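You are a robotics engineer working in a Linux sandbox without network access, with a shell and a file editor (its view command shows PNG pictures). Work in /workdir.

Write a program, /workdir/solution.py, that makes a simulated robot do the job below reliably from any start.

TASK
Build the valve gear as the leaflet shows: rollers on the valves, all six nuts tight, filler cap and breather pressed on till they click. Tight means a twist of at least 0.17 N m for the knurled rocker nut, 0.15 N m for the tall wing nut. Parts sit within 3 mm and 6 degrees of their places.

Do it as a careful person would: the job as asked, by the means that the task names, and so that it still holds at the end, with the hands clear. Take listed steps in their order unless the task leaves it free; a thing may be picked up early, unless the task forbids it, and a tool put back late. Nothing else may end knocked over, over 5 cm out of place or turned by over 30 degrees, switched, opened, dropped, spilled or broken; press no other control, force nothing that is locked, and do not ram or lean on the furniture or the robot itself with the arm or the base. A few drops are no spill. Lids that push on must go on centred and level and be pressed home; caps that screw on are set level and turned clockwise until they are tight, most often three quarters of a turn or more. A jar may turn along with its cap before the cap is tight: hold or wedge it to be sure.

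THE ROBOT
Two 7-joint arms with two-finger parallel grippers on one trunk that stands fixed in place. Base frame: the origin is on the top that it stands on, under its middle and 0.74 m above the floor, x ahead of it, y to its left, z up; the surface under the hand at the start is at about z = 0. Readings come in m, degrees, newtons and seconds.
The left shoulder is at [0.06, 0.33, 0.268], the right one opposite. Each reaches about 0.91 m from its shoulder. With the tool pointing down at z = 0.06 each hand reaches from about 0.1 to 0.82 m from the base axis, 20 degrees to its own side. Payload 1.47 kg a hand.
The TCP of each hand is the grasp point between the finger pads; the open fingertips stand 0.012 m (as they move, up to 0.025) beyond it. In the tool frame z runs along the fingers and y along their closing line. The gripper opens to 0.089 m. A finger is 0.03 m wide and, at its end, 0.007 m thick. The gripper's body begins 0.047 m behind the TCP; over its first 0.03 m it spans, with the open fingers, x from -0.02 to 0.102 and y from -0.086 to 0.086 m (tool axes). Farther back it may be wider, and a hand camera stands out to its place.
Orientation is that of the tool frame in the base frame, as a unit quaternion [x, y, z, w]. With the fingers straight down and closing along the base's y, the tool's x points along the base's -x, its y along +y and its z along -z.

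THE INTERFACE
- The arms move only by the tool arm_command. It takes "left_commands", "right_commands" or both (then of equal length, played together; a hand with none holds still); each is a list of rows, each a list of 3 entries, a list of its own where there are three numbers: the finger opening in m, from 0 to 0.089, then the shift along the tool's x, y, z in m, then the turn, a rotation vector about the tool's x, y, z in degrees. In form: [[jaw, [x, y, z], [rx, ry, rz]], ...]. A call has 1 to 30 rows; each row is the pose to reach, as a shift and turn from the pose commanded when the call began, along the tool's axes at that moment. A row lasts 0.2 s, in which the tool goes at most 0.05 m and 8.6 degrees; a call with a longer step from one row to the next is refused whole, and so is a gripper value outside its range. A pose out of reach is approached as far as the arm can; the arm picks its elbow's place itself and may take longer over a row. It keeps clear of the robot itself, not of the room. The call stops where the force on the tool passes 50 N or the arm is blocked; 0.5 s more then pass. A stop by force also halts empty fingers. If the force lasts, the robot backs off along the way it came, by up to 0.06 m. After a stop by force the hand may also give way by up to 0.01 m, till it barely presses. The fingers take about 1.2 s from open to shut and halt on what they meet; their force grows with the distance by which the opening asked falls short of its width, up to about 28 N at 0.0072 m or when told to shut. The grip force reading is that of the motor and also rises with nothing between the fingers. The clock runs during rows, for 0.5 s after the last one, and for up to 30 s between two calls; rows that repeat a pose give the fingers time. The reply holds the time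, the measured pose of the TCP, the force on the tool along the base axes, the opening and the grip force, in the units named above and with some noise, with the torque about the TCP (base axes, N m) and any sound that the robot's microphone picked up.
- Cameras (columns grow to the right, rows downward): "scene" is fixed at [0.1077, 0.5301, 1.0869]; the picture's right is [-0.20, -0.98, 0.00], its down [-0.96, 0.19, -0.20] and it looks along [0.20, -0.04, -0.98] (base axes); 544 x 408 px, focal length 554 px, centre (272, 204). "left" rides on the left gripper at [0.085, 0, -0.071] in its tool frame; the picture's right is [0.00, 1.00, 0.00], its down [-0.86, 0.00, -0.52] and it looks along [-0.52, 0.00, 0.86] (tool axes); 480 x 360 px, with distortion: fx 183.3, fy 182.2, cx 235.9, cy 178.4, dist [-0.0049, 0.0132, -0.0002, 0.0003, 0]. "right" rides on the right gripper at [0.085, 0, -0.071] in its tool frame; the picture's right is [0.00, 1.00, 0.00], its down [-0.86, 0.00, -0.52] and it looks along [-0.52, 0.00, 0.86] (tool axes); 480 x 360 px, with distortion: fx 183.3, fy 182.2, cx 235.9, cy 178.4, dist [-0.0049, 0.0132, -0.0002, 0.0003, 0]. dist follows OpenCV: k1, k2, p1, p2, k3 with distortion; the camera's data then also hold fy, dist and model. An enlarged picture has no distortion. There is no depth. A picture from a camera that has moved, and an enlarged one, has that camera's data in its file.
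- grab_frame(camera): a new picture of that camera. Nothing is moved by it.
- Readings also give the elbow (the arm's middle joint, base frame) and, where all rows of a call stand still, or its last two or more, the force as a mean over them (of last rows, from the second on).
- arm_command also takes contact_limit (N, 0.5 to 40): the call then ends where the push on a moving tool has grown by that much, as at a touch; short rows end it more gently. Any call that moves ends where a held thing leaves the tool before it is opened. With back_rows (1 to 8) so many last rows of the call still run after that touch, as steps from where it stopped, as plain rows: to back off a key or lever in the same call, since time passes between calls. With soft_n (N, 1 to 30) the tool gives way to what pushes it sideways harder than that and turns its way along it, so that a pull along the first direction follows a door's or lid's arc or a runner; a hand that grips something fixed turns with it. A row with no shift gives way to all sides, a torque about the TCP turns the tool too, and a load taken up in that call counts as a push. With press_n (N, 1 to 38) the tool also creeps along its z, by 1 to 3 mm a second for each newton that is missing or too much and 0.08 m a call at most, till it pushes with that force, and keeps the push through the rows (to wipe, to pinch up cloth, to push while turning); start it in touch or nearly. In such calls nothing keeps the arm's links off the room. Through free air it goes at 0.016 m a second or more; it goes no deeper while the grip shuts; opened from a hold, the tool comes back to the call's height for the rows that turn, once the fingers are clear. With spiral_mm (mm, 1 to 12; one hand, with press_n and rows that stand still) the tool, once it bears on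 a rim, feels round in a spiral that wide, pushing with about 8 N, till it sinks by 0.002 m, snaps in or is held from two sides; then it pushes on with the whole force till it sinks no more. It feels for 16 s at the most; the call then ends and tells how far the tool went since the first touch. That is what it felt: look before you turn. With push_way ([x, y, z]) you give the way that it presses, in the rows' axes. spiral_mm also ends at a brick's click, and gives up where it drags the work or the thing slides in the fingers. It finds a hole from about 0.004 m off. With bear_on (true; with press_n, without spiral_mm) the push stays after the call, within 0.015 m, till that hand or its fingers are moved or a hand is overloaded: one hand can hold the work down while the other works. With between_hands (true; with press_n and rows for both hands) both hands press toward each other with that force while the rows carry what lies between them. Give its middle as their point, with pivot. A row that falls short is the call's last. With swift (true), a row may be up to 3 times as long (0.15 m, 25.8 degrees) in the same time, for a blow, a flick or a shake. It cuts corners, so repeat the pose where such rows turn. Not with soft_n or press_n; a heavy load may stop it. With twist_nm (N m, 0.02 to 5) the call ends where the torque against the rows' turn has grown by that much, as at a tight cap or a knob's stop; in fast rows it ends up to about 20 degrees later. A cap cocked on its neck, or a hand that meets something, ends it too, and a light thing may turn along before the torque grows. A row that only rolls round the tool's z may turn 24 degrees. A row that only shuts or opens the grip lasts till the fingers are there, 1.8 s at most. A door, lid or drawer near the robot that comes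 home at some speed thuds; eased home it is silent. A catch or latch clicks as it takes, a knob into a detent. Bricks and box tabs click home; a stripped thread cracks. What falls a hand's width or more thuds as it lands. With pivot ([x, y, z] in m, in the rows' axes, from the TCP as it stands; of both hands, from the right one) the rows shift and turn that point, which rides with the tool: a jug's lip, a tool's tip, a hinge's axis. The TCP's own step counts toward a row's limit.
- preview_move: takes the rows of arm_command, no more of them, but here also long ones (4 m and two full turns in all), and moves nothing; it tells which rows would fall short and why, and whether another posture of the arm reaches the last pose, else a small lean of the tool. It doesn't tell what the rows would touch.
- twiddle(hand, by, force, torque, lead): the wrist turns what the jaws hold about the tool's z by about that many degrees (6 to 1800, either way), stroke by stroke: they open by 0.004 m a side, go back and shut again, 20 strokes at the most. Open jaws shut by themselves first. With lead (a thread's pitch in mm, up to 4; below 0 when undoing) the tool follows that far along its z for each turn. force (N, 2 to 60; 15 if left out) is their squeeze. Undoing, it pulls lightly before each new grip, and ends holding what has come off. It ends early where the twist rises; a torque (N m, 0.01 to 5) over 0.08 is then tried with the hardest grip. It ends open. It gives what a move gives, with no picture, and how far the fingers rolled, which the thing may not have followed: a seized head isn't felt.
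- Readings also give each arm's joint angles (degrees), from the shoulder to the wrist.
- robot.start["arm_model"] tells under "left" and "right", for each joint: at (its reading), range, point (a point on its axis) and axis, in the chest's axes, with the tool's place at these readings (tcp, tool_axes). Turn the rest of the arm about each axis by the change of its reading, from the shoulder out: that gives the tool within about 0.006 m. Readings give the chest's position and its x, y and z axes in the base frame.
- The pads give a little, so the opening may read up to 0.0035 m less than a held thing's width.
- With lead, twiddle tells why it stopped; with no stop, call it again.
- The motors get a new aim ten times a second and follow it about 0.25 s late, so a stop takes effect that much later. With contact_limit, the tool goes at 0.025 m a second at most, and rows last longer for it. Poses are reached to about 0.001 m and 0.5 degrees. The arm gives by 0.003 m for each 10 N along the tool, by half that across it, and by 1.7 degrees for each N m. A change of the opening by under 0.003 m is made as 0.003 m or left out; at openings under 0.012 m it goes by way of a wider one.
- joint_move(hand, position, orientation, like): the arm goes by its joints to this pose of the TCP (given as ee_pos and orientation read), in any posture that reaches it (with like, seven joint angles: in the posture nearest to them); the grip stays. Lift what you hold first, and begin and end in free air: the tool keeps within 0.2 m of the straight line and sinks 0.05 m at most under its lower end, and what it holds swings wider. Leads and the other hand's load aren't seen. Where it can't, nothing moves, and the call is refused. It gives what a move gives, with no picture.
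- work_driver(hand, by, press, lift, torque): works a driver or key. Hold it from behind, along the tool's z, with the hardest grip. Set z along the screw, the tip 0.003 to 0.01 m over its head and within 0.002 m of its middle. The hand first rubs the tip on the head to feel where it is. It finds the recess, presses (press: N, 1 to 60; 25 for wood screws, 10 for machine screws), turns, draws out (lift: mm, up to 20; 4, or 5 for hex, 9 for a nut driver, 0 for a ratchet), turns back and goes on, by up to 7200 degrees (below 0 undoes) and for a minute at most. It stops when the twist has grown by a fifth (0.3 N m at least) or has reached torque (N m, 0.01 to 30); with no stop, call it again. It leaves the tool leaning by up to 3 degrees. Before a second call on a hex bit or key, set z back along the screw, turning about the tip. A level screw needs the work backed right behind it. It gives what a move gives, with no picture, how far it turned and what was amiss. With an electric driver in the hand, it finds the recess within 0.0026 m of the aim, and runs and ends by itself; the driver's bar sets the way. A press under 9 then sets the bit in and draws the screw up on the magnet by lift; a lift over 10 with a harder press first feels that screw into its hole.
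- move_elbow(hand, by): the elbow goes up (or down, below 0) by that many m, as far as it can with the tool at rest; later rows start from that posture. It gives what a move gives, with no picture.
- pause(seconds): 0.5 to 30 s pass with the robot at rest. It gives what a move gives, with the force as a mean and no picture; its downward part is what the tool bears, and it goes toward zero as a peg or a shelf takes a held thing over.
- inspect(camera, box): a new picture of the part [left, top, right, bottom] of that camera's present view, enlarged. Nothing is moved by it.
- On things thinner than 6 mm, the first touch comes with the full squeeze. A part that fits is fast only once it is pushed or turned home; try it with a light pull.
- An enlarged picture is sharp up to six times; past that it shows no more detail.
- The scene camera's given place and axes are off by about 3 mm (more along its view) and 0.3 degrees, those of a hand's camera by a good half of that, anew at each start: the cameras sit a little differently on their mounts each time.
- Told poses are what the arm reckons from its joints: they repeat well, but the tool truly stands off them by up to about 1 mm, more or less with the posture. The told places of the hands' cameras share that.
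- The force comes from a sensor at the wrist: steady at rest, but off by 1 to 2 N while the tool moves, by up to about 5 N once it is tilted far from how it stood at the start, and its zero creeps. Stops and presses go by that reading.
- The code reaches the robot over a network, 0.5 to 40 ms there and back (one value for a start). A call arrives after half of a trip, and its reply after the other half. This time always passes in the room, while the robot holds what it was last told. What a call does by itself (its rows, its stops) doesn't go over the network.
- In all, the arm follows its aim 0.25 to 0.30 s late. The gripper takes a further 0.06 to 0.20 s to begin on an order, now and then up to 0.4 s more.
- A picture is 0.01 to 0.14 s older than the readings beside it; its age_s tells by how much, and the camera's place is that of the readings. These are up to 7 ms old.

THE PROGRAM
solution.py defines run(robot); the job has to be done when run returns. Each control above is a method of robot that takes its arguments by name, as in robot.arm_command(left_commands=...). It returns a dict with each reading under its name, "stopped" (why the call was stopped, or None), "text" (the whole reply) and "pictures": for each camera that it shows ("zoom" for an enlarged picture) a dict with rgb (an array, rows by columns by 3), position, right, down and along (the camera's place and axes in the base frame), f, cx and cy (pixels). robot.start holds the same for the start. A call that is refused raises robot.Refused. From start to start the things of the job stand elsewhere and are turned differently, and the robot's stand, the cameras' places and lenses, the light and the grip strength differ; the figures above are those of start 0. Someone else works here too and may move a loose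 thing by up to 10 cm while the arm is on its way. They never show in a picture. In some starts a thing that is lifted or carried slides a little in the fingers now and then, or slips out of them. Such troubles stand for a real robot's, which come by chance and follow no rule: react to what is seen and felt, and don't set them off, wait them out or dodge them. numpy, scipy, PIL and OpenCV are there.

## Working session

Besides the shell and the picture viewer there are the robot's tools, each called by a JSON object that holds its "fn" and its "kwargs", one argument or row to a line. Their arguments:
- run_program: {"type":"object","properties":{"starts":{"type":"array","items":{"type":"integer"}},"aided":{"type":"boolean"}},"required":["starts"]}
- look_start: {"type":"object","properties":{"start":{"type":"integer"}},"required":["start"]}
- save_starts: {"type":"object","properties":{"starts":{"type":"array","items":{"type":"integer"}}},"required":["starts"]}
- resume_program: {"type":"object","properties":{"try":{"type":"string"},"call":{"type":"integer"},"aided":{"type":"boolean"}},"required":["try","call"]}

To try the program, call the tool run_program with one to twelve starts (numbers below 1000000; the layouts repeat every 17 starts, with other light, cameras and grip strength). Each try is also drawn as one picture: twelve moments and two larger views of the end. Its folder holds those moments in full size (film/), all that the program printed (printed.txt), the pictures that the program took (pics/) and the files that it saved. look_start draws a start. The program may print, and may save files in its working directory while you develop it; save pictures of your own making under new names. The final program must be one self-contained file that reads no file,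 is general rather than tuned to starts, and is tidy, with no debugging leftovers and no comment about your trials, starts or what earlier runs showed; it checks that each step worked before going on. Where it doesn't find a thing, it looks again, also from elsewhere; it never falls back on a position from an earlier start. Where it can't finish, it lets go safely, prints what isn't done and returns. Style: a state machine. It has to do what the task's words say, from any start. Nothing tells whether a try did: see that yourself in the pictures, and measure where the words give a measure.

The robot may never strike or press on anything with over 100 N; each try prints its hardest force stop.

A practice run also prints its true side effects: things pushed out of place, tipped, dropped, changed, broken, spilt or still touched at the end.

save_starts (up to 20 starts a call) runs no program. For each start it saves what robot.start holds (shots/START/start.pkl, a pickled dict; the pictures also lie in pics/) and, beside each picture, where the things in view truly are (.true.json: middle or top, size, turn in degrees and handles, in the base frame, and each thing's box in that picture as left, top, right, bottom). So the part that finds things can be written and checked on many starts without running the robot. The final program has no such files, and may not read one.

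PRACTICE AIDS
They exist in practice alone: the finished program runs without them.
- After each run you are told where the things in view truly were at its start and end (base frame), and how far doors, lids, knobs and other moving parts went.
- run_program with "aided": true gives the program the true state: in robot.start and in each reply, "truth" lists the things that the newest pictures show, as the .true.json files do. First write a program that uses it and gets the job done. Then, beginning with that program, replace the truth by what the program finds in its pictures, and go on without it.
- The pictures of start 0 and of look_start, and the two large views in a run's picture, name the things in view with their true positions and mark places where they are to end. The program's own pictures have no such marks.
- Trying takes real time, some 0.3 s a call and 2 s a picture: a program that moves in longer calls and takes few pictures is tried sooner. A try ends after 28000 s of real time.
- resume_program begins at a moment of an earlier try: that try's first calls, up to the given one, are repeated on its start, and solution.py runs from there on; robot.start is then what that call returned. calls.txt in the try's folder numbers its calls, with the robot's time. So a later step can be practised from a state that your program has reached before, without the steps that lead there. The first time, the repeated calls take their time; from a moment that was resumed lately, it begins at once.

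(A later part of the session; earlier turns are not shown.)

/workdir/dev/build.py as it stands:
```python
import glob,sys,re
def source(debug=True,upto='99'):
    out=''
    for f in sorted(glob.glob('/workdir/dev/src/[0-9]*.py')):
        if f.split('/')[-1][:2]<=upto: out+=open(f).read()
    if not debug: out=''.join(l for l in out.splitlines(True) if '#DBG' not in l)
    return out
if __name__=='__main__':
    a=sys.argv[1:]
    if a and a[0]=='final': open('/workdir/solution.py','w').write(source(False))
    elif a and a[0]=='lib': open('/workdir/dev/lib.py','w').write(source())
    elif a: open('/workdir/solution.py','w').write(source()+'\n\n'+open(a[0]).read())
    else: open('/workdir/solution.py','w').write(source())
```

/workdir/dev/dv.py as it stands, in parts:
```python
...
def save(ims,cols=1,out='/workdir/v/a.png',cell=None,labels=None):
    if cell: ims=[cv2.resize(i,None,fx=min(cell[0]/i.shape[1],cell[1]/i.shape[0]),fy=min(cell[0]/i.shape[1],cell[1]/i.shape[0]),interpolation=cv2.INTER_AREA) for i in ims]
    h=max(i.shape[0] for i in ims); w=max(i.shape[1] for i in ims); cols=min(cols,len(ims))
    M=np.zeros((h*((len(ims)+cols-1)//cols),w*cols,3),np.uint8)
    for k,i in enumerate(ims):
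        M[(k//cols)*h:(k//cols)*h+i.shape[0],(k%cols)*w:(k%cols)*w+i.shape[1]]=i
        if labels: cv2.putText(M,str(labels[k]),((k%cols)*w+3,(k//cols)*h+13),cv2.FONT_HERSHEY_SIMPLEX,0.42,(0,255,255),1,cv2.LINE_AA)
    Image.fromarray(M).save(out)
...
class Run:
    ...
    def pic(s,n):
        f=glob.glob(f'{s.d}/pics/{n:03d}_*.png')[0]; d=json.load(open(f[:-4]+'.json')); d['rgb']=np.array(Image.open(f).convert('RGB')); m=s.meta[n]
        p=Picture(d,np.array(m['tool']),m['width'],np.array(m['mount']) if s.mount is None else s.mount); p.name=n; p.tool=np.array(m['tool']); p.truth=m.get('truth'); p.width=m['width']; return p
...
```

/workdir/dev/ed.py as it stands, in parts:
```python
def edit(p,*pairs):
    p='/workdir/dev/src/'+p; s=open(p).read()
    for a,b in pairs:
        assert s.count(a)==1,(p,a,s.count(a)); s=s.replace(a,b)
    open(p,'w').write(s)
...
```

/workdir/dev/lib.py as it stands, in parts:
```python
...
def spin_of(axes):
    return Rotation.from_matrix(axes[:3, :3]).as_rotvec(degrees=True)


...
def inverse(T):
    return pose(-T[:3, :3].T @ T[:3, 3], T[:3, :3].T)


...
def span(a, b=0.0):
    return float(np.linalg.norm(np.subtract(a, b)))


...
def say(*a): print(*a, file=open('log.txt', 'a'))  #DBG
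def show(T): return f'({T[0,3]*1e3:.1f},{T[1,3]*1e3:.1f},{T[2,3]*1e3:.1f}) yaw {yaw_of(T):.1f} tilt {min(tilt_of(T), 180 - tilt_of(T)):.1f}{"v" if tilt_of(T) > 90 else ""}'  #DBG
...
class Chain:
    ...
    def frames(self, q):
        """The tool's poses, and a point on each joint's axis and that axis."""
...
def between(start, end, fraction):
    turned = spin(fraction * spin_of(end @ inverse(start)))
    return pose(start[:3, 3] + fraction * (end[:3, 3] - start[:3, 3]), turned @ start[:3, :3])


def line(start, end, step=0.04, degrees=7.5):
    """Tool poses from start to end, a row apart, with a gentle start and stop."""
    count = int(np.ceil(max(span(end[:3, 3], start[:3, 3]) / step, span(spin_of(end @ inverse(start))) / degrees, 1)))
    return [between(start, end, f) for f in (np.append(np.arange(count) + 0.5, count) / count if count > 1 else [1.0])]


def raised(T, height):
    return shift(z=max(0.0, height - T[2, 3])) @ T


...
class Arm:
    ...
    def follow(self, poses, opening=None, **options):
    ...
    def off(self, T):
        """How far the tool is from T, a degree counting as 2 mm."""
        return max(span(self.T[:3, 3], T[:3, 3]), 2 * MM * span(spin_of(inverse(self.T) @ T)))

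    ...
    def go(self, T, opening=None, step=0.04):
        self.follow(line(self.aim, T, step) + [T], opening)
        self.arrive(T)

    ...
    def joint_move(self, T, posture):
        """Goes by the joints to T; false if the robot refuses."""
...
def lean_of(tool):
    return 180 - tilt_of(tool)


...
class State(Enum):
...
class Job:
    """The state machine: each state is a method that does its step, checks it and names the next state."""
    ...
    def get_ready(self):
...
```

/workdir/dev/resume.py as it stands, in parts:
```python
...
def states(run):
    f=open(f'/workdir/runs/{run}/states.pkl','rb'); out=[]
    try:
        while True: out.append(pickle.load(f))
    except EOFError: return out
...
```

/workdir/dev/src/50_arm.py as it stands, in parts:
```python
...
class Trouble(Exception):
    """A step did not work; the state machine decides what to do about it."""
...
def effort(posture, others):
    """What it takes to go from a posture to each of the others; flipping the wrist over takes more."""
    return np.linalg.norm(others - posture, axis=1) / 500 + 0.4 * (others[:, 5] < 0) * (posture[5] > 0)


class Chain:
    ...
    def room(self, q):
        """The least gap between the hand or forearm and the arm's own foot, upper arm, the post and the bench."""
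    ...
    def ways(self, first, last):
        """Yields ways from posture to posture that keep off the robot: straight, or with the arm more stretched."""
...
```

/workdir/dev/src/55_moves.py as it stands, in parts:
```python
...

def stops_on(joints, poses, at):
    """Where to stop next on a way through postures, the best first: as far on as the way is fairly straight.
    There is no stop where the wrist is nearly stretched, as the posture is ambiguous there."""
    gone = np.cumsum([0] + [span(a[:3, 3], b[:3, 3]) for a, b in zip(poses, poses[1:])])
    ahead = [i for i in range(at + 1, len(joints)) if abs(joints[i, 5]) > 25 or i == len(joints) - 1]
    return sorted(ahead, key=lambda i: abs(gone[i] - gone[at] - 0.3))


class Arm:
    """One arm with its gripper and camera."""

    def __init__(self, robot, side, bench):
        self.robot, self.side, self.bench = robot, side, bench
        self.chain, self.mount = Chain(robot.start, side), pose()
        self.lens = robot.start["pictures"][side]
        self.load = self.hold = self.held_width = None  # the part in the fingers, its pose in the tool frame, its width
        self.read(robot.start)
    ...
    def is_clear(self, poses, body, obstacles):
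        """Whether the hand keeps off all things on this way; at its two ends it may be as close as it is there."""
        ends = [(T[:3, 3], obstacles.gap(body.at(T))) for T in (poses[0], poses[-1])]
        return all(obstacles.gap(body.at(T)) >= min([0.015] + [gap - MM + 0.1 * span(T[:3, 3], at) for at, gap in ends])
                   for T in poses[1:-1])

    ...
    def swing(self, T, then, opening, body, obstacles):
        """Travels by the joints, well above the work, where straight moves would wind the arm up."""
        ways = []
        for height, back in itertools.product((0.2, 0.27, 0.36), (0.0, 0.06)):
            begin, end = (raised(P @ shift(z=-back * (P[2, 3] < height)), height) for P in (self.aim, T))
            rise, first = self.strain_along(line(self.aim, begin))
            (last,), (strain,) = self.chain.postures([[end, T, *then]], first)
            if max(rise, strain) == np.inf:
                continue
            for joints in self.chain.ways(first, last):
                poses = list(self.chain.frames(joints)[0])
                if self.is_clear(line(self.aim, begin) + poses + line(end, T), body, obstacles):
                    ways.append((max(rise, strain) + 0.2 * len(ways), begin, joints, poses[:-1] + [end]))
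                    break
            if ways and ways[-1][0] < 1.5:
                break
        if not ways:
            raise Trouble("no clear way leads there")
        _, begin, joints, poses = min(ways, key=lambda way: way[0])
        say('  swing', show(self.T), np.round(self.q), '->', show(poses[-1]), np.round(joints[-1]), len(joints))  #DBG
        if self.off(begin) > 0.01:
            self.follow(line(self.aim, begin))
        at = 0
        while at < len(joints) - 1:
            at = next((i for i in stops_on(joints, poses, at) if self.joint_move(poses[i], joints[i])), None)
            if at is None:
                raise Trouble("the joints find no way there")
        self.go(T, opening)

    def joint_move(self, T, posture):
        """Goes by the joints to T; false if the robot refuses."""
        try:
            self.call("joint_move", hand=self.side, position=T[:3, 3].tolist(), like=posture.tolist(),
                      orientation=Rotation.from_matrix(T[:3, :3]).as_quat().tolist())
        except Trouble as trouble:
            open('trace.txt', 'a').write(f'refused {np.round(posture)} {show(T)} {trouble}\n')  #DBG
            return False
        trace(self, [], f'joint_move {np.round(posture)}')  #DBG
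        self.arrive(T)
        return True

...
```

```bash
cd /workdir && cat > dev/t2.py <<'E'
def run(robot):
    job = Job(robot); arm = job.arm; ch = arm.chain
    job.get_ready()
    state = State.CHOOSE
    while state is not State.FIT:
        state = getattr(job, state.name.lower())()
    arm.go(raised(arm.aim, 0.22))
    def jm(q, tag=''):
        q = np.array(q, float); a = arm.q.copy()
        lean = [lean_of(x) for x in ch.frames(np.linspace(a, q, 21))[0]]
        t = arm.reply['t']
        try: ok = arm.joint_move(ch.frames(q[None])[0][0], q)
        except Trouble as e: ok = str(e)
        say(tag, ok, a.round().astype(int).tolist(), '->', q.astype(int).tolist(), 'got', arm.q.round().astype(int).tolist(), f'lean {lean[0]:.0f} {max(lean):.0f} {lean[-1]:.0f} w{arm.width} {arm.reply["t"] - t:.1f}s')
        return ok
    def rows(q, tag=''):
        q = np.array(q, float); a = arm.q.copy()
        P = ch.frames(np.linspace(a, q, 13))[0]; t = arm.reply['t']
        way = [arm.aim] + list(P[1:])
        steps = [s for u, v in zip(way, way[1:]) for s in line(u, v, 0.03, 7.5)[-1:] if True]
        steps = []
        for u, v in zip(way, way[1:]):
            n = int(np.ceil(max(span(u[:3, 3], v[:3, 3]) / 0.04, span(spin_of(v @ inverse(u))) / 7.5)))
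            steps += [between(u, v, (k + 1) / n) for k in range(n)]
        r = arm.follow(steps + steps[-1:])
        say(tag, 'rows', a.round().astype(int).tolist(), '->', q.astype(int).tolist(), 'got', arm.q.round().astype(int).tolist(), f'off {arm.off(P[-1]):.3f} {r["stopped"]} {arm.reply["t"] - t:.1f}s')
    B = [0, -40, 0, 140]
    home = B + [0, 80, 0]
    jm(home, 'home')
    jm(B + [150, -70, 0], 'A direct'); jm(home, 'home')
    jm(B + [0, 40, 0], 'B0')
    jm(B + [0, -30, 0], 'B1'); jm(B + [150, -30, 0], 'B2'); jm(B + [150, -70, 0], 'B3')
    jm(B + [150, -30, 0], 'B4'); jm(B + [0, -30, 0], 'B5'); jm(home, 'B6')
    jm(B + [0, 30, 0], 'C0'); jm(B + [150, 30, 0], 'C1'); jm(B + [150, -70, 0], 'C2')
    jm(B + [150, 30, 0], 'C3'); jm(home, 'C4')
    jm(B + [75, 0, 0], 'D0'); jm(B + [150, -70, 0], 'D1'); jm(B + [75, 0, 0], 'D2'); jm(home, 'D3')
    rows(B + [0, 35, 0], 'E0'); rows(B + [75, 35, 0], 'E1'); rows(B + [75, -35, 0], 'E2'); rows(B + [150, -35, 0], 'E3'); rows(B + [150, -70, 0], 'E4')
    rows(B + [150, -35, 0], 'F0'); rows(B + [75, -35, 0], 'F1'); rows(B + [75, 35, 0], 'F2'); rows(B + [0, 35, 0], 'F3'); rows(home, 'F4')
    jm(home, 'home')
    rows(B + [150, -70, 0], 'G straight'); rows(home, 'G back')
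E
python3 dev/build.py dev/t2.py
```

```text
(no output)
```

{"fn": "run_program", "kwargs": {
  "starts": [34],
  "aided": true
}}

```text
start 34: the program ran to its end; ended at 130 s after 62 calls; force stops 0; side effects: twin pushrod is still touched; picture: runs/021_start34/film.png
truly, at the start (base frame, m): pushrod middle [0.326, 0.33, 0.039], turned -90.0 degrees; rocker arm middle [0.149, 0.518, 0.01], turned 73.0 degrees; pushrod middle [0.326, 0.29, 0.039], turned -90.0 degrees; rocker arm middle [0.169, 0.434, 0.01], turned 106.0 degrees; pushrod middle [0.326, 0.25, 0.039], turned -90.0 degrees; rocker arm middle [0.347, 0.757, 0.018], turned -178.0 degrees; pushrod middle [0.326, 0.21, 0.039], turned -90.0 degrees; rocker arm middle [0.16, 0.661, 0.01], turned -102.0 degrees; pushrod guide middle [0.419, 0.496, 0.005], turned -39.0 degrees; pushrod guide middle [0.485, 0.507, 0.005], turned -98.0 degrees; cork gasket middle [0.45, 0.677, 0.014], turned -90.0 degrees; clear rocker cover middle [0.449, 0.33, 0.043], turned 81.0 degrees; knurled rocker nut middle [0.165, 0.588, 0.008], turned -62.0 degrees; knurled rocker nut middle [0.124, 0.716, 0.008], turned -72.0 degrees; knurled rocker nut middle [0.277, 0.734, 0.012], turned -64.0 degrees; knurled rocker nut middle [0.274, 0.68, 0.012], turned 73.0 degrees
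truly, at the end (base frame, m): pushrod middle [0.326, 0.33, 0.039], turned -90.0 degrees; rocker arm middle [0.149, 0.518, 0.01], turned 73.0 degrees; pushrod middle [0.326, 0.29, 0.039], turned -90.0 degrees; rocker arm middle [0.169, 0.434, 0.01], turned 106.0 degrees; pushrod middle [0.326, 0.25, 0.039], turned -90.0 degrees; rocker arm middle [0.347, 0.757, 0.018], turned -178.0 degrees; pushrod middle [0.337, 0.33, 0.251], turned 55.0 degrees; rocker arm middle [0.16, 0.661, 0.01], turned -102.0 degrees; pushrod guide middle [0.419, 0.496, 0.005], turned -39.0 degrees; pushrod guide middle [0.485, 0.507, 0.005], turned -98.0 degrees; cork gasket middle [0.45, 0.677, 0.014], turned -90.0 degrees; clear rocker cover middle [0.449, 0.33, 0.043], turned 81.0 degrees; knurled rocker nut middle [0.165, 0.588, 0.008], turned -62.0 degrees; knurled rocker nut middle [0.124, 0.716, 0.008], turned -72.0 degrees; knurled rocker nut middle [0.277, 0.734, 0.012], turned -64.0 degrees; knurled rocker nut middle [0.274, 0.68, 0.012], turned 73.0 degrees
```

```bash
cd /workdir && tail -36 runs/021_start34/log.txt | cut -c1-220
```

```text
  pre-grasp 27 <(325.3,208.9,3.6) yaw 9.4 tilt 0.3 m51 e0.75 t0.75> [-0.8 -1.3  0. ]
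  gripped 0.0079 [ 0.  -0.2  0.2] [0.4 0.2 0.1]
  true [0.8 1.1 0.8] yaw -9 tilt 0/0.3
  hold 34 <(324.9,209.0,58.6) yaw 9.4 tilt 0.4 m45 e0.62 t0.57> [0.  0.3 0.1] [ 0.2 -0.   0. ] <(311.0,197.5,62.6) yaw 3.1 tilt 38.6 m66 e0.63 t0.57> [18.1  0.3 -3.7] [ 0.1 38.2 -0.2]
home True [1, -38, 20, 149, 13, 68, -128] -> [0, -40, 0, 140, 0, 80, 0] got [0, -40, 0, 140, 0, 80, 0] lean 0 0 0 w0.0079 3.2s
A direct False [0, -40, 0, 140, 0, 80, 0] -> [0, -40, 0, 140, 150, -70, 0] got [0, -40, 0, 140, 0, 80, 0] lean 0 80 31 w0.0079 0.0s
home True [0, -40, 0, 140, 0, 80, 0] -> [0, -40, 0, 140, 0, 80, 0] got [0, -40, 0, 140, 0, 80, 0] lean 0 0 0 w0.0079 0.8s
B0 True [0, -40, 0, 140, 0, 80, 0] -> [0, -40, 0, 140, 0, 40, 0] got [0, -40, 0, 140, 0, 40, -1] lean 0 40 40 w0.0079 1.5s
B1 True [0, -40, 0, 140, 0, 40, -1] -> [0, -40, 0, 140, 0, -30, 0] got [1, -40, -1, 140, 0, -30, -1] lean 40 110 110 w0.0079 2.1s
B2 False [1, -40, -1, 140, 0, -30, -1] -> [0, -40, 0, 140, 150, -30, 0] got [1, -40, -1, 140, 0, -30, -1] lean 110 110 55 w0.0079 0.0s
B3 False [1, -40, -1, 140, 0, -30, -1] -> [0, -40, 0, 140, 150, -70, 0] got [1, -40, -1, 140, 0, -30, -1] lean 110 113 31 w0.0079 0.0s
B4 False [1, -40, -1, 140, 0, -30, -1] -> [0, -40, 0, 140, 150, -30, 0] got [1, -40, -1, 140, 0, -30, -1] lean 110 110 55 w0.0079 0.0s
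B5 True [1, -40, -1, 140, 0, -30, -1] -> [0, -40, 0, 140, 0, -30, 0] got [1, -40, -1, 140, 0, -30, -1] lean 110 110 110 w0.0079 0.8s
B6 True [1, -40, -1, 140, 0, -30, -1] -> [0, -40, 0, 140, 0, 80, 0] got [-1, -40, 0, 140, 0, 80, 0] lean 110 110 0 w0.0079 2.9s
C0 True [-1, -40, 0, 140, 0, 80, 0] -> [0, -40, 0, 140, 0, 30, 0] got [-1, -40, 0, 140, 0, 30, 0] lean 0 50 50 w0.0079 1.8s
C1 True [-1, -40, 0, 140, 0, 30, 0] -> [0, -40, 0, 140, 150, 30, 0] got [-1, -40, 1, 140, 150, 30, 1] lean 50 106 106 w0.0079 3.7s
C2 True [-1, -40, 1, 140, 150, 30, 1] -> [0, -40, 0, 140, 150, -70, 0] got [0, -40, 0, 140, 150, -70, 0] lean 106 106 31 w0.0079 2.7s
C3 True [0, -40, 0, 140, 150, -70, 0] -> [0, -40, 0, 140, 150, 30, 0] got [0, -40, 0, 140, 150, 30, 0] lean 31 106 106 w0.0079 2.7s
C4 True [0, -40, 0, 140, 150, 30, 0] -> [0, -40, 0, 140, 0, 80, 0] got [0, -40, 0, 140, 0, 80, 0] lean 106 106 0 w0.0079 4.2s
D0 True [0, -40, 0, 140, 0, 80, 0] -> [0, -40, 0, 140, 75, 0, 0] got [2, -40, -1, 140, 75, -1, -1] lean 0 80 80 w0.0079 2.7s
D1 False [2, -40, -1, 140, 75, -1, -1] -> [0, -40, 0, 140, 150, -70, 0] got [2, -40, -1, 140, 75, -1, -1] lean 80 81 31 w0.0079 0.0s
D2 True [2, -40, -1, 140, 75, -1, -1] -> [0, -40, 0, 140, 75, 0, 0] got [2, -40, -1, 140, 75, -1, -1] lean 80 80 80 w0.0079 0.8s
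D3 True [2, -40, -1, 140, 75, -1, -1] -> [0, -40, 0, 140, 0, 80, 0] got [0, -40, 0, 140, 0, 80, 0] lean 80 80 0 w0.0079 2.6s
E0 rows [0, -40, 0, 140, 0, 80, 0] -> [0, -40, 0, 140, 0, 35, 0] got [0, -40, 0, 140, 0, 35, 0] off 0.001 None 3.1s
E1 rows [0, -40, 0, 140, 0, 35, 0] -> [0, -40, 0, 140, 75, 35, 0] got [29, -44, -19, 143, 54, 18, 13] off 0.001 None 3.2s
E2 rows [29, -44, -19, 143, 54, 18, 13] -> [0, -40, 0, 140, 75, -35, 0] got [-22, -42, 12, 143, 69, -23, 13] off 0.001 None 3.1s
E3 rows [-22, -42, 12, 143, 69, -23, 13] -> [0, -40, 0, 140, 150, -35, 0] got [6, -40, -2, 141, 143, -37, 8] off 0.001 None 3.2s
E4 rows [6, -40, -2, 141, 143, -37, 8] -> [0, -40, 0, 140, 150, -70, 0] got [3, -40, -2, 140, 149, -71, 2] off 0.001 None 3.2s
F0 rows [3, -40, -2, 140, 149, -71, 2] -> [0, -40, 0, 140, 150, -35, 0] got [6, -40, -2, 141, 143, -37, 8] off 0.001 None 3.1s
F1 rows [6, -40, -2, 141, 143, -37, 8] -> [0, -40, 0, 140, 75, -35, 0] got [-18, -42, 11, 143, 70, -25, 11] off 0.001 None 3.2s
F2 rows [-18, -42, 11, 143, 70, -25, 11] -> [0, -40, 0, 140, 75, 35, 0] got [8, -40, -5, 141, 71, 30, 2] off 0.001 None 3.1s
F3 rows [8, -40, -5, 141, 71, 30, 2] -> [0, -40, 0, 140, 0, 35, 0] got [-14, -41, 11, 140, 15, 36, -11] off 0.000 None 3.2s
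F4 rows [-14, -41, 11, 140, 15, 36, -11] -> [0, -40, 0, 140, 0, 80, 0] got [-16, -41, 11, 140, 7, 81, -8] off 0.001 None 3.2s
home True [-16, -41, 11, 140, 7, 81, -8] -> [0, -40, 0, 140, 0, 80, 0] got [0, -40, 0, 140, 0, 80, 0] lean 0 0 0 w0.0079 1.0s
G straight rows [0, -40, 0, 140, 0, 80, 0] -> [0, -40, 0, 140, 150, -70, 0] got [-52, -85, 20, 160, 9, 75, 127] off 0.001 None 9.1s
G back rows [-52, -85, 20, 160, 9, 75, 127] -> [0, -40, 0, 140, 0, 80, 0] got [8, -40, -6, 140, -4, 80, 4] off 0.001 None 6.1s
```

```bash
cd /workdir && cat dev/ed.py && cat dev/resume.py && cat > dev/e1.py <<'E'
from ed import *
between('50_arm.py','    def ways(self, first, last):',None,'''    def ways(self, first, last):
        """Yields ways from posture to posture that keep off the robot: straight, or with the arm more stretched.
        A way is a list of legs; to flip over, the wrist first rolls and then bends."""
        least = min(0.01, *self.room(np.array([first, last]))) - 0.005
        wave, ends = np.sin(np.linspace(0, np.pi, 25))[:, None], [first, last]
        if first[5] * last[5] < 0:
            ends.insert(1, np.where(np.arange(7) == 5, 30, min(ends, key=lambda q: q[5])))
        for shoulder, elbow in ((0, 0), (-15, -20), (10, -25), (-25, -45), (20, -50)):
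            legs = [np.linspace(a, b, 25) + wave * (0, shoulder, 0, elbow, 0, 0, 0) * (a[5] * b[5] > 0)
                    for a, b in zip(ends, ends[1:])]
            way = np.vstack(legs)
            if ((way > self.low) & (way < self.high)).all() and self.room(way).min() > least:
                yield legs
''')
E
grep -n "def between" -A8 dev/ed.py
```

```text
def edit(p,*pairs):
    p='/workdir/dev/src/'+p; s=open(p).read()
    for a,b in pairs:
        assert s.count(a)==1,(p,a,s.count(a)); s=s.replace(a,b)
    open(p,'w').write(s)
def between(p,start,end,new):
    p='/workdir/dev/src/'+p; s=open(p).read()
    assert s.count(start)==1,(p,start,s.count(start))
    i=s.index(start); j=s.index(end,i+1) if end else len(s)
    open(p,'w').write(s[:i]+new+s[j:])
"""resume.py RUN TIME [STATE] [extra.py]: builds solution.py to go on from the checkpoint at that time"""
import sys,pickle,base64,os
sys.path.insert(0,'/workdir/dev'); import build
def states(run):
    f=open(f'/workdir/runs/{run}/states.pkl','rb'); out=[]
    try:
        while True: out.append(pickle.load(f))
    except EOFError: return out
if __name__=='__main__':
    run,t=sys.argv[1],float(sys.argv[2]); rest=sys.argv[3:]
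    extra=''.join(open(a).read() for a in rest if a.endswith('.py')); names=[a for a in rest if not a.endswith('.py')]
    d=min((d for d in states(run) if not names or d['state']==names[0]),key=lambda d:abs(d['t']-t))
    calls=[l.split() for l in open(f'/workdir/runs/{run}/calls.txt') if l[0].isdigit()]
    n=[c for c in calls if float(c[1])<=d['t']+0.051][-1]
    code=f'''

def run(robot):
    import base64
    job, state = restore(_pickle.loads(base64.b64decode({base64.b64encode(pickle.dumps(d))!r})), robot)
    job.arm.read(robot.start)
    if 'prepare' in globals(): state = prepare(job, state)
    job.run(state)
'''
    open('/workdir/solution.py','w').write(build.source()+code+'\n\n'+extra)
    print(d['t'],d['state'],d['steps'],'-> call',n)
6:def between(p,start,end,new):
7-    p='/workdir/dev/src/'+p; s=open(p).read()
8-    assert s.count(start)==1,(p,start,s.count(start))
9-    i=s.index(start); j=s.index(end,i+1) if end else len(s)
10-    open(p,'w').write(s[:i]+new+s[j:])
```

```bash
cd /workdir && cat >> dev/e1.py <<'E'
edit('50_arm.py',('''+ 0.4 * (others[:, 5] < 0) * (posture[5] > 0)''','''+ (others[:, 5] * posture[5] < 0) * (1.0 if posture[5] > 0 else 0.2)'''))
between('55_moves.py','def stops_on(','class Arm:','''def stops_on(poses, at):
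    """Where to stop next on a way through poses, the best first: as far on as the way is fairly straight."""
    gone = np.cumsum([0] + [span(a[:3, 3], b[:3, 3]) for a, b in zip(poses, poses[1:])])
    return sorted(range(len(poses) - 1, at, -2), key=lambda i: abs(gone[i] - gone[at] - 0.3))


''')
between('55_moves.py','            for joints in self.chain.ways(first, last):','    def joint_move(','''            for legs in self.chain.ways(first, last):
                poses = list(self.chain.frames(np.vstack(legs))[0])
                if self.is_clear(line(self.aim, begin) + poses + line(end, T), body, obstacles):
                    ways.append((max(rise, strain) + 0.2 * len(ways), begin, legs))
                    break
            if ways and ways[-1][0] < 1.5:
                break
        if not ways:
            raise Trouble("no clear way leads there")
        _, begin, legs = min(ways, key=lambda way: way[0])
        say('  swing', show(self.T), np.round(self.q), '->', show(T), np.round(legs[-1][-1]), len(legs))  #DBG
        if self.off(begin) > 0.01:
            self.follow(line(self.aim, begin))
        for joints in legs:
            self.follow_joints(joints)
        self.go(T, opening)

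    def follow_joints(self, joints):
        """Goes through a row of postures, with stops that keep the tool to their way; by rows where that is refused."""
        poses, at = self.chain.frames(joints)[0], 0
        while at < len(joints) - 1:
            stop = next((i for i in stops_on(poses, at)[:5] if self.joint_move(poses[i], joints[i])), None)
            if stop is None:
                stop = min(at + 3, len(joints) - 1)
                self.go(poses[stop])
            at = stop

''')
E
cd dev && python3 e1.py && cd .. && cat > dev/d1.py <<'E'
from dv import *
from resume import states
import sys
for run in sys.argv[1:]:
    S=states(run); print(run,[(round(d['t']),d['state']) for d in S][:40])
E
./py dev/d1.py 020_start37 020_start44 020_start45 | cut -c1-900; grep -n "TROUBLE" runs/020_start37/log.txt | head -3;  grep -n "TROUBLE" runs/020_start44/log.txt | head -3
```

```text
020_start37 [(87, 'CHOOSE'), (127, 'CHOOSE'), (127, 'MEASURE'), (132, 'PLAN'), (132, 'PICK'), (148, 'FIT'), (161, 'FASTEN'), (164, 'CHECK'), (164, 'CHOOSE'), (164, 'MEASURE'), (173, 'PLAN'), (173, 'RECOVER'), (186, 'CHOOSE'), (186, 'MEASURE'), (186, 'PLAN'), (186, 'RECOVER'), (200, 'CHOOSE'), (200, 'MEASURE'), (200, 'PLAN'), (200, 'RECOVER'), (213, 'CHOOSE'), (213, 'MEASURE'), (213, 'PLAN'), (213, 'RECOVER'), (226, 'CHOOSE'), (226, 'MEASURE'), (226, 'PLAN'), (226, 'RECOVER'), (226, 'CHOOSE'), (226, 'MEASURE'), (226, 'PLAN'), (226, 'RECOVER'), (226, 'CHOOSE'), (226, 'MEASURE'), (226, 'PLAN'), (226, 'RECOVER'), (226, 'CHOOSE'), (226, 'MEASURE'), (226, 'PLAN'), (226, 'RECOVER')]
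020_start44 [(76, 'CHOOSE'), (117, 'CHOOSE'), (117, 'MEASURE'), (121, 'PLAN'), (121, 'PICK'), (136, 'FIT'), (148, 'FASTEN'), (151, 'CHECK'), (151, 'CHOOSE'), (151, 'MEASURE'), (156, 'PLAN'), (156, 'PICK'), (156, 'RECOVER'), (167, 'CHOOSE'), (167, 'MEASURE'), (167, 'PLAN'), (167, 'PICK'), (167, 'RECOVER'), (167, 'CHOOSE'), (167, 'MEASURE'), (167, 'PLAN'), (167, 'PICK'), (167, 'RECOVER'), (167, 'CHOOSE'), (167, 'MEASURE'), (167, 'PLAN'), (167, 'PICK'), (167, 'RECOVER'), (167, 'CHOOSE'), (167, 'MEASURE'), (167, 'PLAN'), (167, 'PICK'), (167, 'RECOVER'), (167, 'CHOOSE'), (167, 'MEASURE'), (167, 'PLAN'), (167, 'PICK'), (167, 'RECOVER'), (167, 'CHOOSE'), (167, 'MEASURE')]
020_start45 [(95, 'CHOOSE'), (131, 'CHOOSE'), (131, 'MEASURE'), (140, 'PLAN'), (140, 'PICK'), (154, 'FIT'), (158, 'RECOVER'), (158, 'FIT'), (158, 'RECOVER'), (158, 'FIT'), (158, 'RECOVER'), (158, 'LAY_DOWN'), (158, 'RECOVER'), (158, 'FIT'), (158, 'RECOVER'), (158, 'FIT'), (158, 'RECOVER'), (158, 'LAY_DOWN'), (158, 'RECOVER'), (158, 'FIT'), (158, 'RECOVER'), (158, 'FIT'), (158, 'RECOVER'), (158, 'LAY_DOWN'), (158, 'RECOVER'), (158, 'FIT'), (158, 'RECOVER'), (158, 'FIT'), (158, 'RECOVER'), (158, 'LAY_DOWN'), (158, 'RECOVER'), (158, 'FIT'), (158, 'FINISH')]
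64:TROUBLE PLAN no grasp reaches the breather
69:TROUBLE PLAN no grasp reaches the breather
74:TROUBLE PLAN no grasp reaches the breather
64:TROUBLE PICK no clear way leads there
71:TROUBLE PICK no clear way leads there
78:TROUBLE PICK no clear way leads there
```

```bash
cd /workdir && sed -n 55,66p runs/020_start37/log.txt | cut -c1-220; sed -n 55,66p runs/020_start44/log.txt | cut -c1-220; cat > dev/d2.py <<'E'
from dv import *
from resume import states
ims=[]
for run in ('020_start37','020_start44'):
    r=Run(run); l=[l for l in r.log if 'examined breather' in l][0]; ns=eval(l[l.index('['):l.index(']')+1])
    for n in ns: ims.append(r.pic(n).rgb)
    l=[l for l in r.log if l.startswith('views breather')][0]; ns=eval(l[l.rindex('['):])
    ims.append(r.pic(ns[0]).rgb)
save(ims,3,cell=(400,300))
E
./py dev/d2.py
```

```text
  lowered 0 to -0.4 [-0.9 -0.5  1.5] [-0.13, -0.03, -0.02] None
161 cpu36 FASTEN 3 cover
164 cpu36 CHECK 3 cover
  check 118 <(290.3,493.5,48.9) yaw 0.3 tilt 0.1 m1048 e0.65 t0.80> [ 0.8  0.4 -1.1] [ 0.  -0.1 -0. ]
164 cpu37 CHOOSE 2 cover
164 cpu37 MEASURE 2 breather
  examined breather [120, 122] <(275.1,361.4,-0.9) yaw -3.6 tilt 5.8 m220 e0.72 t0.97> from (278.9,361.5,3.9) yaw -6.7 tilt 2.2
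  third view 125 <(275.3,361.5,-0.6) yaw 83.4 tilt 5.4 m336 e0.65 t0.96>
173 cpu38 PLAN 2 breather
TROUBLE PLAN no grasp reaches the breather
173 cpu48 RECOVER 2 breather
186 cpu48 CHOOSE 2 breather
151 cpu26 CHECK 3 cover
  check 115 <(288.9,492.5,49.7) yaw 0.3 tilt 0.3 m802 e0.56 t0.69> [-0.8 -0.3 -0.5] [-0.   0.3  0.1]
151 cpu26 CHOOSE 2 cover
151 cpu26 MEASURE 2 breather
  examined breather [117, 120] <(360.9,546.5,-0.4) yaw 10.4 tilt 1.5 m211 e0.56 t0.95> from (358.0,546.7,1.1) yaw -0.7 tilt 3.7
   recognised [117, 120] 50 breather <(359.8,546.5,-0.8) yaw 19.8 tilt 0.1 m223 e0.61 t0.95> ather:223 d nut:91 ocker:53 guide:38
156 cpu34 PLAN 2 breather
  plan seat (360.0,546.5,39.9) yaw 4.8 tilt 0.1v pitch 0 open 0.036000000000000004 0.8
156 cpu35 PICK 2 breather
TROUBLE PICK no clear way leads there
156 cpu35 RECOVER 2 breather
167 cpu35 CHOOSE 2 breather
```

View /workdir/v/a.png

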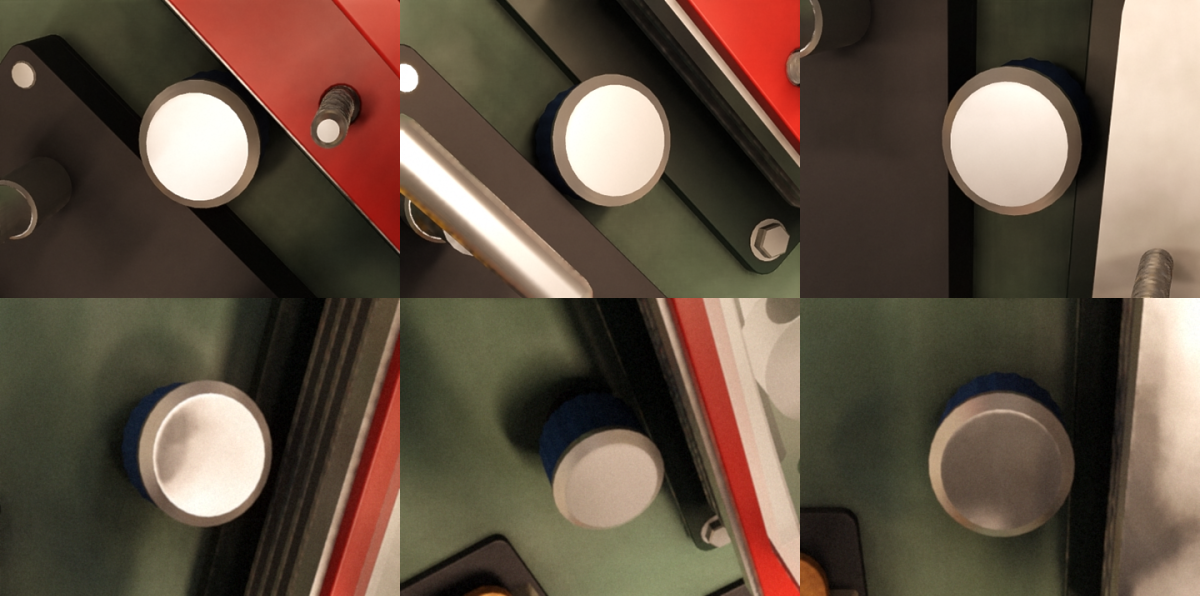

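```bash
cd /workdir && for s in 34 36 42; do grep -E "lowered|spiral|press|check" runs/020_start$s/log.txt | tail -12 | cut -c1-130; grep -n "heard" runs/020_start$s/trace.txt | sed -E 's/q\[[^]]*\]//' | cut -c1-260; echo; done; grep -E "stroke|nip|twiddle" runs/018_start10/log.txt | cut -c1-170 | sed -n '1,4p;13,32p'
```

```text
  check 123 <(290.5,492.9,51.0) yaw 0.2 tilt 0.2 m945 e0.62 t0.76> [0.  0.5 1.1] [ 0.3 -0.1  0.2]
  lowered 0 to 9.4 [-0.7 -0.1  0.2] [-0.01, 0.03, 0.0] stopped in row 7 (left hand): the force on the tool changed by as much as w
  spiral to 1.5 01, 0.2678]
  press 15 0.7 [-5.  -2.1 14.6]  turn about the tool's z of: [360.0, -80.0] | chest position: [-0.0, 0.0001, 0.2678] | chest axes:
  press 25 -0.3 [-10.2  -5.3  24.9] the tool's z of: [360.0, -80.0] | chest position: [-0.0001, 0.0, 0.2678] | chest axes: [[1.0, 
  press 35 -8.7 [-6.1 -8.5 29.5]  turn about the tool's z of: [360.0, -70.0] | chest position: [-0.0001, 0.0, 0.2678] | chest axes
  check 155 <(286.4,440.2,119.0) yaw -60.7 tilt 2.4 m25 e0.62 t0.34> [-4.1 -0.2  5. ] [ 0.8  2.2 -0.3]
  lowered 0 to 5.5 [0.1 0.2 0.5] [-0.06, -0.01, 0.0] stopped in row 10 (left hand): the force on the tool changed by as much as wa
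  press 15 4.2 [-4.1 -1.3 13. ] he tool's z of: [310.0, -140.0] | chest position: [-0.0, 0.0001, 0.2678] | chest axes: [[1.0, 0.0,
  press 25 -1.8 [-9.  -4.6 22.9] turn about the tool's z of: [310.0, -140.0] | chest position: [-0.0001, 0.0, 0.2678] | chest axes
  press 35 -13.0 [-13.9  -8.   34.8] turn about the tool's z of: [310.0, -140.0] | chest position: [-0.0001, 0.0, 0.2678] | chest 
  check 183 <(291.5,492.1,125.6) yaw -0.5 tilt 7.5 m183 e0.61 t0.95> [ 1.  -0.4  3.6] [-6.4 -3.8 -0.6]
71:196.4 280 l n6 {'press_n': 25} (291.3,440.4,153.7) yaw 180.0 tilt 0.5v w0.0279 F[-10.2, -5.3, 24.9] T[-0.18, 0.12, 0.01]  heard: snap
88:233.6 317 l n6 {'press_n': 15} (290.9,492.8,154.1) yaw 119.8 tilt 0.3v w0.0376 F[-4.1, -1.3, 13.0] T[-0.1, 0.15, 0.05]  heard: snap

  lowered 0 to 0.0 [ 0.   0.  -2.3] [0.0, 0.02, 0.01] stopped in row 16 (left hand): the force on the tool changed by as much as w
  check 131 <(240.4,42.9,51.3) yaw -0.4 tilt 0.4 m1040 e0.64 t0.84> [0.6 0.4 1. ] [ 0.2 -0.3 -0.3]
  lowered 0 to 8.7 [ 0.  -0.1 -0.2] [0.01, 0.0, 0.0] stopped in row 7 (left hand): the force on the tool changed by as much as was
  press 15 0.5 [-1.1  5.9 14.4] about the tool's z of: [230.0, -130.0] | chest position: [-0.0002, 0.0, 0.2679] | chest axes: [[1.
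  press 25 0.5 [-3.6 11.2 25.1] llow a turn about the tool's z of: [230.0, -130.0] | chest position: [-0.0002, 0.0, 0.2679] | ches
  press 35 -3.6 [-3.  13.9 32.8] llow a turn about the tool's z of: [230.0, -130.0] | chest position: [-0.0003, 0.0, 0.2679] | che
  check 172 <(243.6,-10.1,118.2) yaw 165.2 tilt 2.0 m26 e0.66 t0.31> [ 3.9 -0.5  4. ] [ 0.4 -1.9  0.1]
  lowered 0 to 5.5 [0.  0.1 1.2] [0.03, 0.01, 0.0] stopped in row 10 (left hand): the force on the tool changed by as much as was 
  press 15 4.2 [-3.6  6.1 14.3] about the tool's z of: [210.0, -240.0] | chest position: [-0.0002, 0.0, 0.2679] | chest axes: [[1.
  press 25 -4.8 [-3.2  3.4 18.4] llow a turn about the tool's z of: [200.0, -240.0] | chest position: [-0.0002, 0.0, 0.2679] | che
  press 35 -14.2 [-9.9  8.6 36.8] llow a turn about the tool's z of: [200.0, -200.0] | chest position: [-0.0003, 0.0, 0.2679] | ch
  check 199 <(239.5,43.3,126.1) yaw -1.7 tilt 7.3 m170 e0.55 t0.94> [-0.4  0.9  3.9] [ 7.1  1.7 -1.9]
73:209.8 309 l n6 {'press_n': 15} (240.6,-10.3,154.4) yaw -14.9 tilt 0.2v w0.0279 F[-1.1, 5.9, 14.4] T[0.22, -0.04, -0.01]  heard: snap
91:248.6 349 l n6 {'press_n': 15} (240.3,41.2,155.1) yaw -75.2 tilt 0.4v w0.0376 F[-3.6, 6.1, 14.3] T[0.2, 0.12, 0.01]  heard: snap

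  check 176 <(289.7,291.4,50.3) yaw 0.0 tilt 0.5 m1054 e0.62 t0.80> [-0.4 -0.3  0.1] [-0.3  0.4 -0.1]
  lowered 0 to 10.9 [-0.5  0.5 -0.3] [-0.01, 0.01, 0.01] stopped in row 6 (left hand): the force on the tool changed by as much as
  spiral to 1.4 t axes: [[1.0, 0.0, 0.0], [0.0, 1.0, 0.0], [0.0, 0.0, 1.0]]
  press 15 -0.4 [-5.5  1.7 13.6]  [360.0, -80.0] | chest position: [-0.0, 0.0002, 0.2679] | chest axes: [[1.0, 0.0, 0.0001], [0.0,
  press 25 -0.6 [-10.    3.9  25.3] l's z of: [360.0, -80.0] | chest position: [-0.0001, 0.0002, 0.2679] | chest axes: [[1.0, 0.0,
  press 35 -12.4 [-10.7  -1.   27.8] l's z of: [360.0, -80.0] | chest position: [-0.0001, 0.0002, 0.2679] | chest axes: [[1.0, 0.0
  check 232 <(288.6,242.0,115.4) yaw -44.5 tilt 2.8 m43 e0.62 t0.45> [-1.6  2.4  1.2] [2.5 1.3 0.2]
  lowered 0 to 9.0 [-0.1 -0.2 -0.5] [0.02, 0.0, 0.01] stopped in row 8 (left hand): the force on the tool changed by as much as wa
  press 15 3.9 [-6.1  1.7 13.7]  [360.0, -90.0] | chest position: [-0.0, 0.0002, 0.2679] | chest axes: [[1.0, 0.0, 0.0001], [0.0, 
  press 25 -8.4 [-6.2 -1.7 16.6] tool's z of: [360.0, -90.0] | chest position: [-0.0, 0.0002, 0.2679] | chest axes: [[1.0, 0.0, 0.
  press 35 -17.8 [-16.3  -3.   35.5] l's z of: [360.0, -90.0] | chest position: [-0.0001, 0.0001, 0.2679] | chest axes: [[1.0, 0.0
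  check 261 <(290.2,291.9,125.7) yaw 0.2 tilt 0.4 m176 e0.67 t0.89> [0.1 0.2 3.5] [-0.4  0.2  0.2]
125:301.3 360 l n6 {'press_n': 15} (291.0,238.9,152.9) yaw 120.5 tilt 1.3v w0.0281 F[-5.5, 1.7, 13.6] T[0.11, 0.27, 0.04]  heard: snap | stops so far: 3
145:342.5 407 l n6 {'press_n': 15} (290.6,292.2,158.3) yaw 120.3 tilt 0.3v w0.038 F[-6.1, 1.7, 13.7] T[0.0, 0.04, 0.0]  heard: snap | stops so far: 3

  twiddle (290.0,431.8,127.8) yaw 179.9 tilt 0.5v 1110.0 None
  twiddle (289.2,432.0,124.2) yaw 179.5 tilt 0.3v 900.0 None
  twiddle (289.4,432.3,123.7) yaw -124.2 tilt 0.7v 133.0 the twist at the wrist rose to the torque asked for
  twiddle (289.5,472.1,129.8) yaw -175.6 tilt 0.8v 1120.0 None
  stroke (289.3,396.1,154.5) yaw -178.6 tilt 0.3v 4.7 [-2.3  5.3  4.7] [0.08, -0.13, -0.01] None
  stroke (289.4,396.5,154.2) yaw -179.0 tilt 0.6v 4.4 [ 1.3 -0.8  0.3] [-0.02, 0.05, -0.04] None
  stroke (289.2,396.1,153.7) yaw -178.7 tilt 0.7v 3.9 [ 0.7 -0.8  0.5] [0.02, 0.1, -0.03] None
  stroke (289.7,396.3,153.5) yaw -179.0 tilt 0.6v 3.7 [ 2.5 -0.2  0.6] [0.01, 0.04, -0.01] None
  stroke (289.4,396.2,152.9) yaw -179.1 tilt 0.5v 3.1 [ 0.6 -0.6  1.3] [-0.06, 0.01, -0.01] None
  stroke (289.5,396.3,152.5) yaw -179.2 tilt 0.6v 2.7 [ 4.5 -1.2  0.1] [0.01, 0.23, -0.01] None
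  stroke (290.1,396.3,152.3) yaw -179.1 tilt 0.5v 2.5 [ 7.4 -0.1  0.3] [0.0, 0.21, -0.01] None
  stroke (290.8,396.4,151.5) yaw -178.5 tilt 0.8v 1.7 [10.3 -0.5  0.1] [0.03, 0.03, -0.02] None
  stroke (291.1,396.4,150.8) yaw -178.7 tilt 1.1v 1.0 [13.  -2.8  0. ] [0.01, -0.09, 0.01] None
  stroke (290.5,396.6,150.9) yaw -179.2 tilt 0.9v 1.1 [ 9.6 -0.1  0.3] [0.07, 0.1, -0.01] None
  stroke (290.8,396.2,149.9) yaw -179.2 tilt 0.8v 0.1 [9.9 1.  0.3] [0.04, 0.05, 0.0] None
  stroke (291.0,396.5,150.1) yaw -179.1 tilt 0.8v 0.3 [ 1.4 -0.6 -0.1] [0.05, 0.08, -0.1] stopped in row 9 (left hand): the torque grew by the amount asked; the commanded
   nip (291.1,396.3,150.1) yaw 177.0 tilt 0.6v [0.05, 0.09, 0.05] None
   nip (291.1,396.2,150.1) yaw 173.1 tilt 0.7v [-0.01, 0.04, 0.06] None
   nip (291.1,396.1,150.1) yaw 169.3 tilt 0.7v [0.0, 0.13, 0.08] None
   nip (291.0,396.0,150.1) yaw 165.2 tilt 0.8v [-0.14, -0.16, 0.19] None
   nip (291.0,396.0,150.1) yaw 161.4 tilt 1.1v [-0.13, -0.16, 0.26] None
  stroke (289.1,587.8,155.4) yaw 0.6 tilt 0.3v 5.9 [ 0.2 -3.1  0.5] [-0.05, -0.21, -0.02] None
  stroke (289.4,587.9,155.2) yaw 0.5 tilt 0.5v 5.8 [3.1 0.4 0.1] [0.02, -0.18, -0.01] None
  stroke (289.5,587.8,154.2) yaw -0.0 tilt 0.6v 4.8 [3.8 0.8 0.5] [0.02, -0.11, 0.0] None
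```

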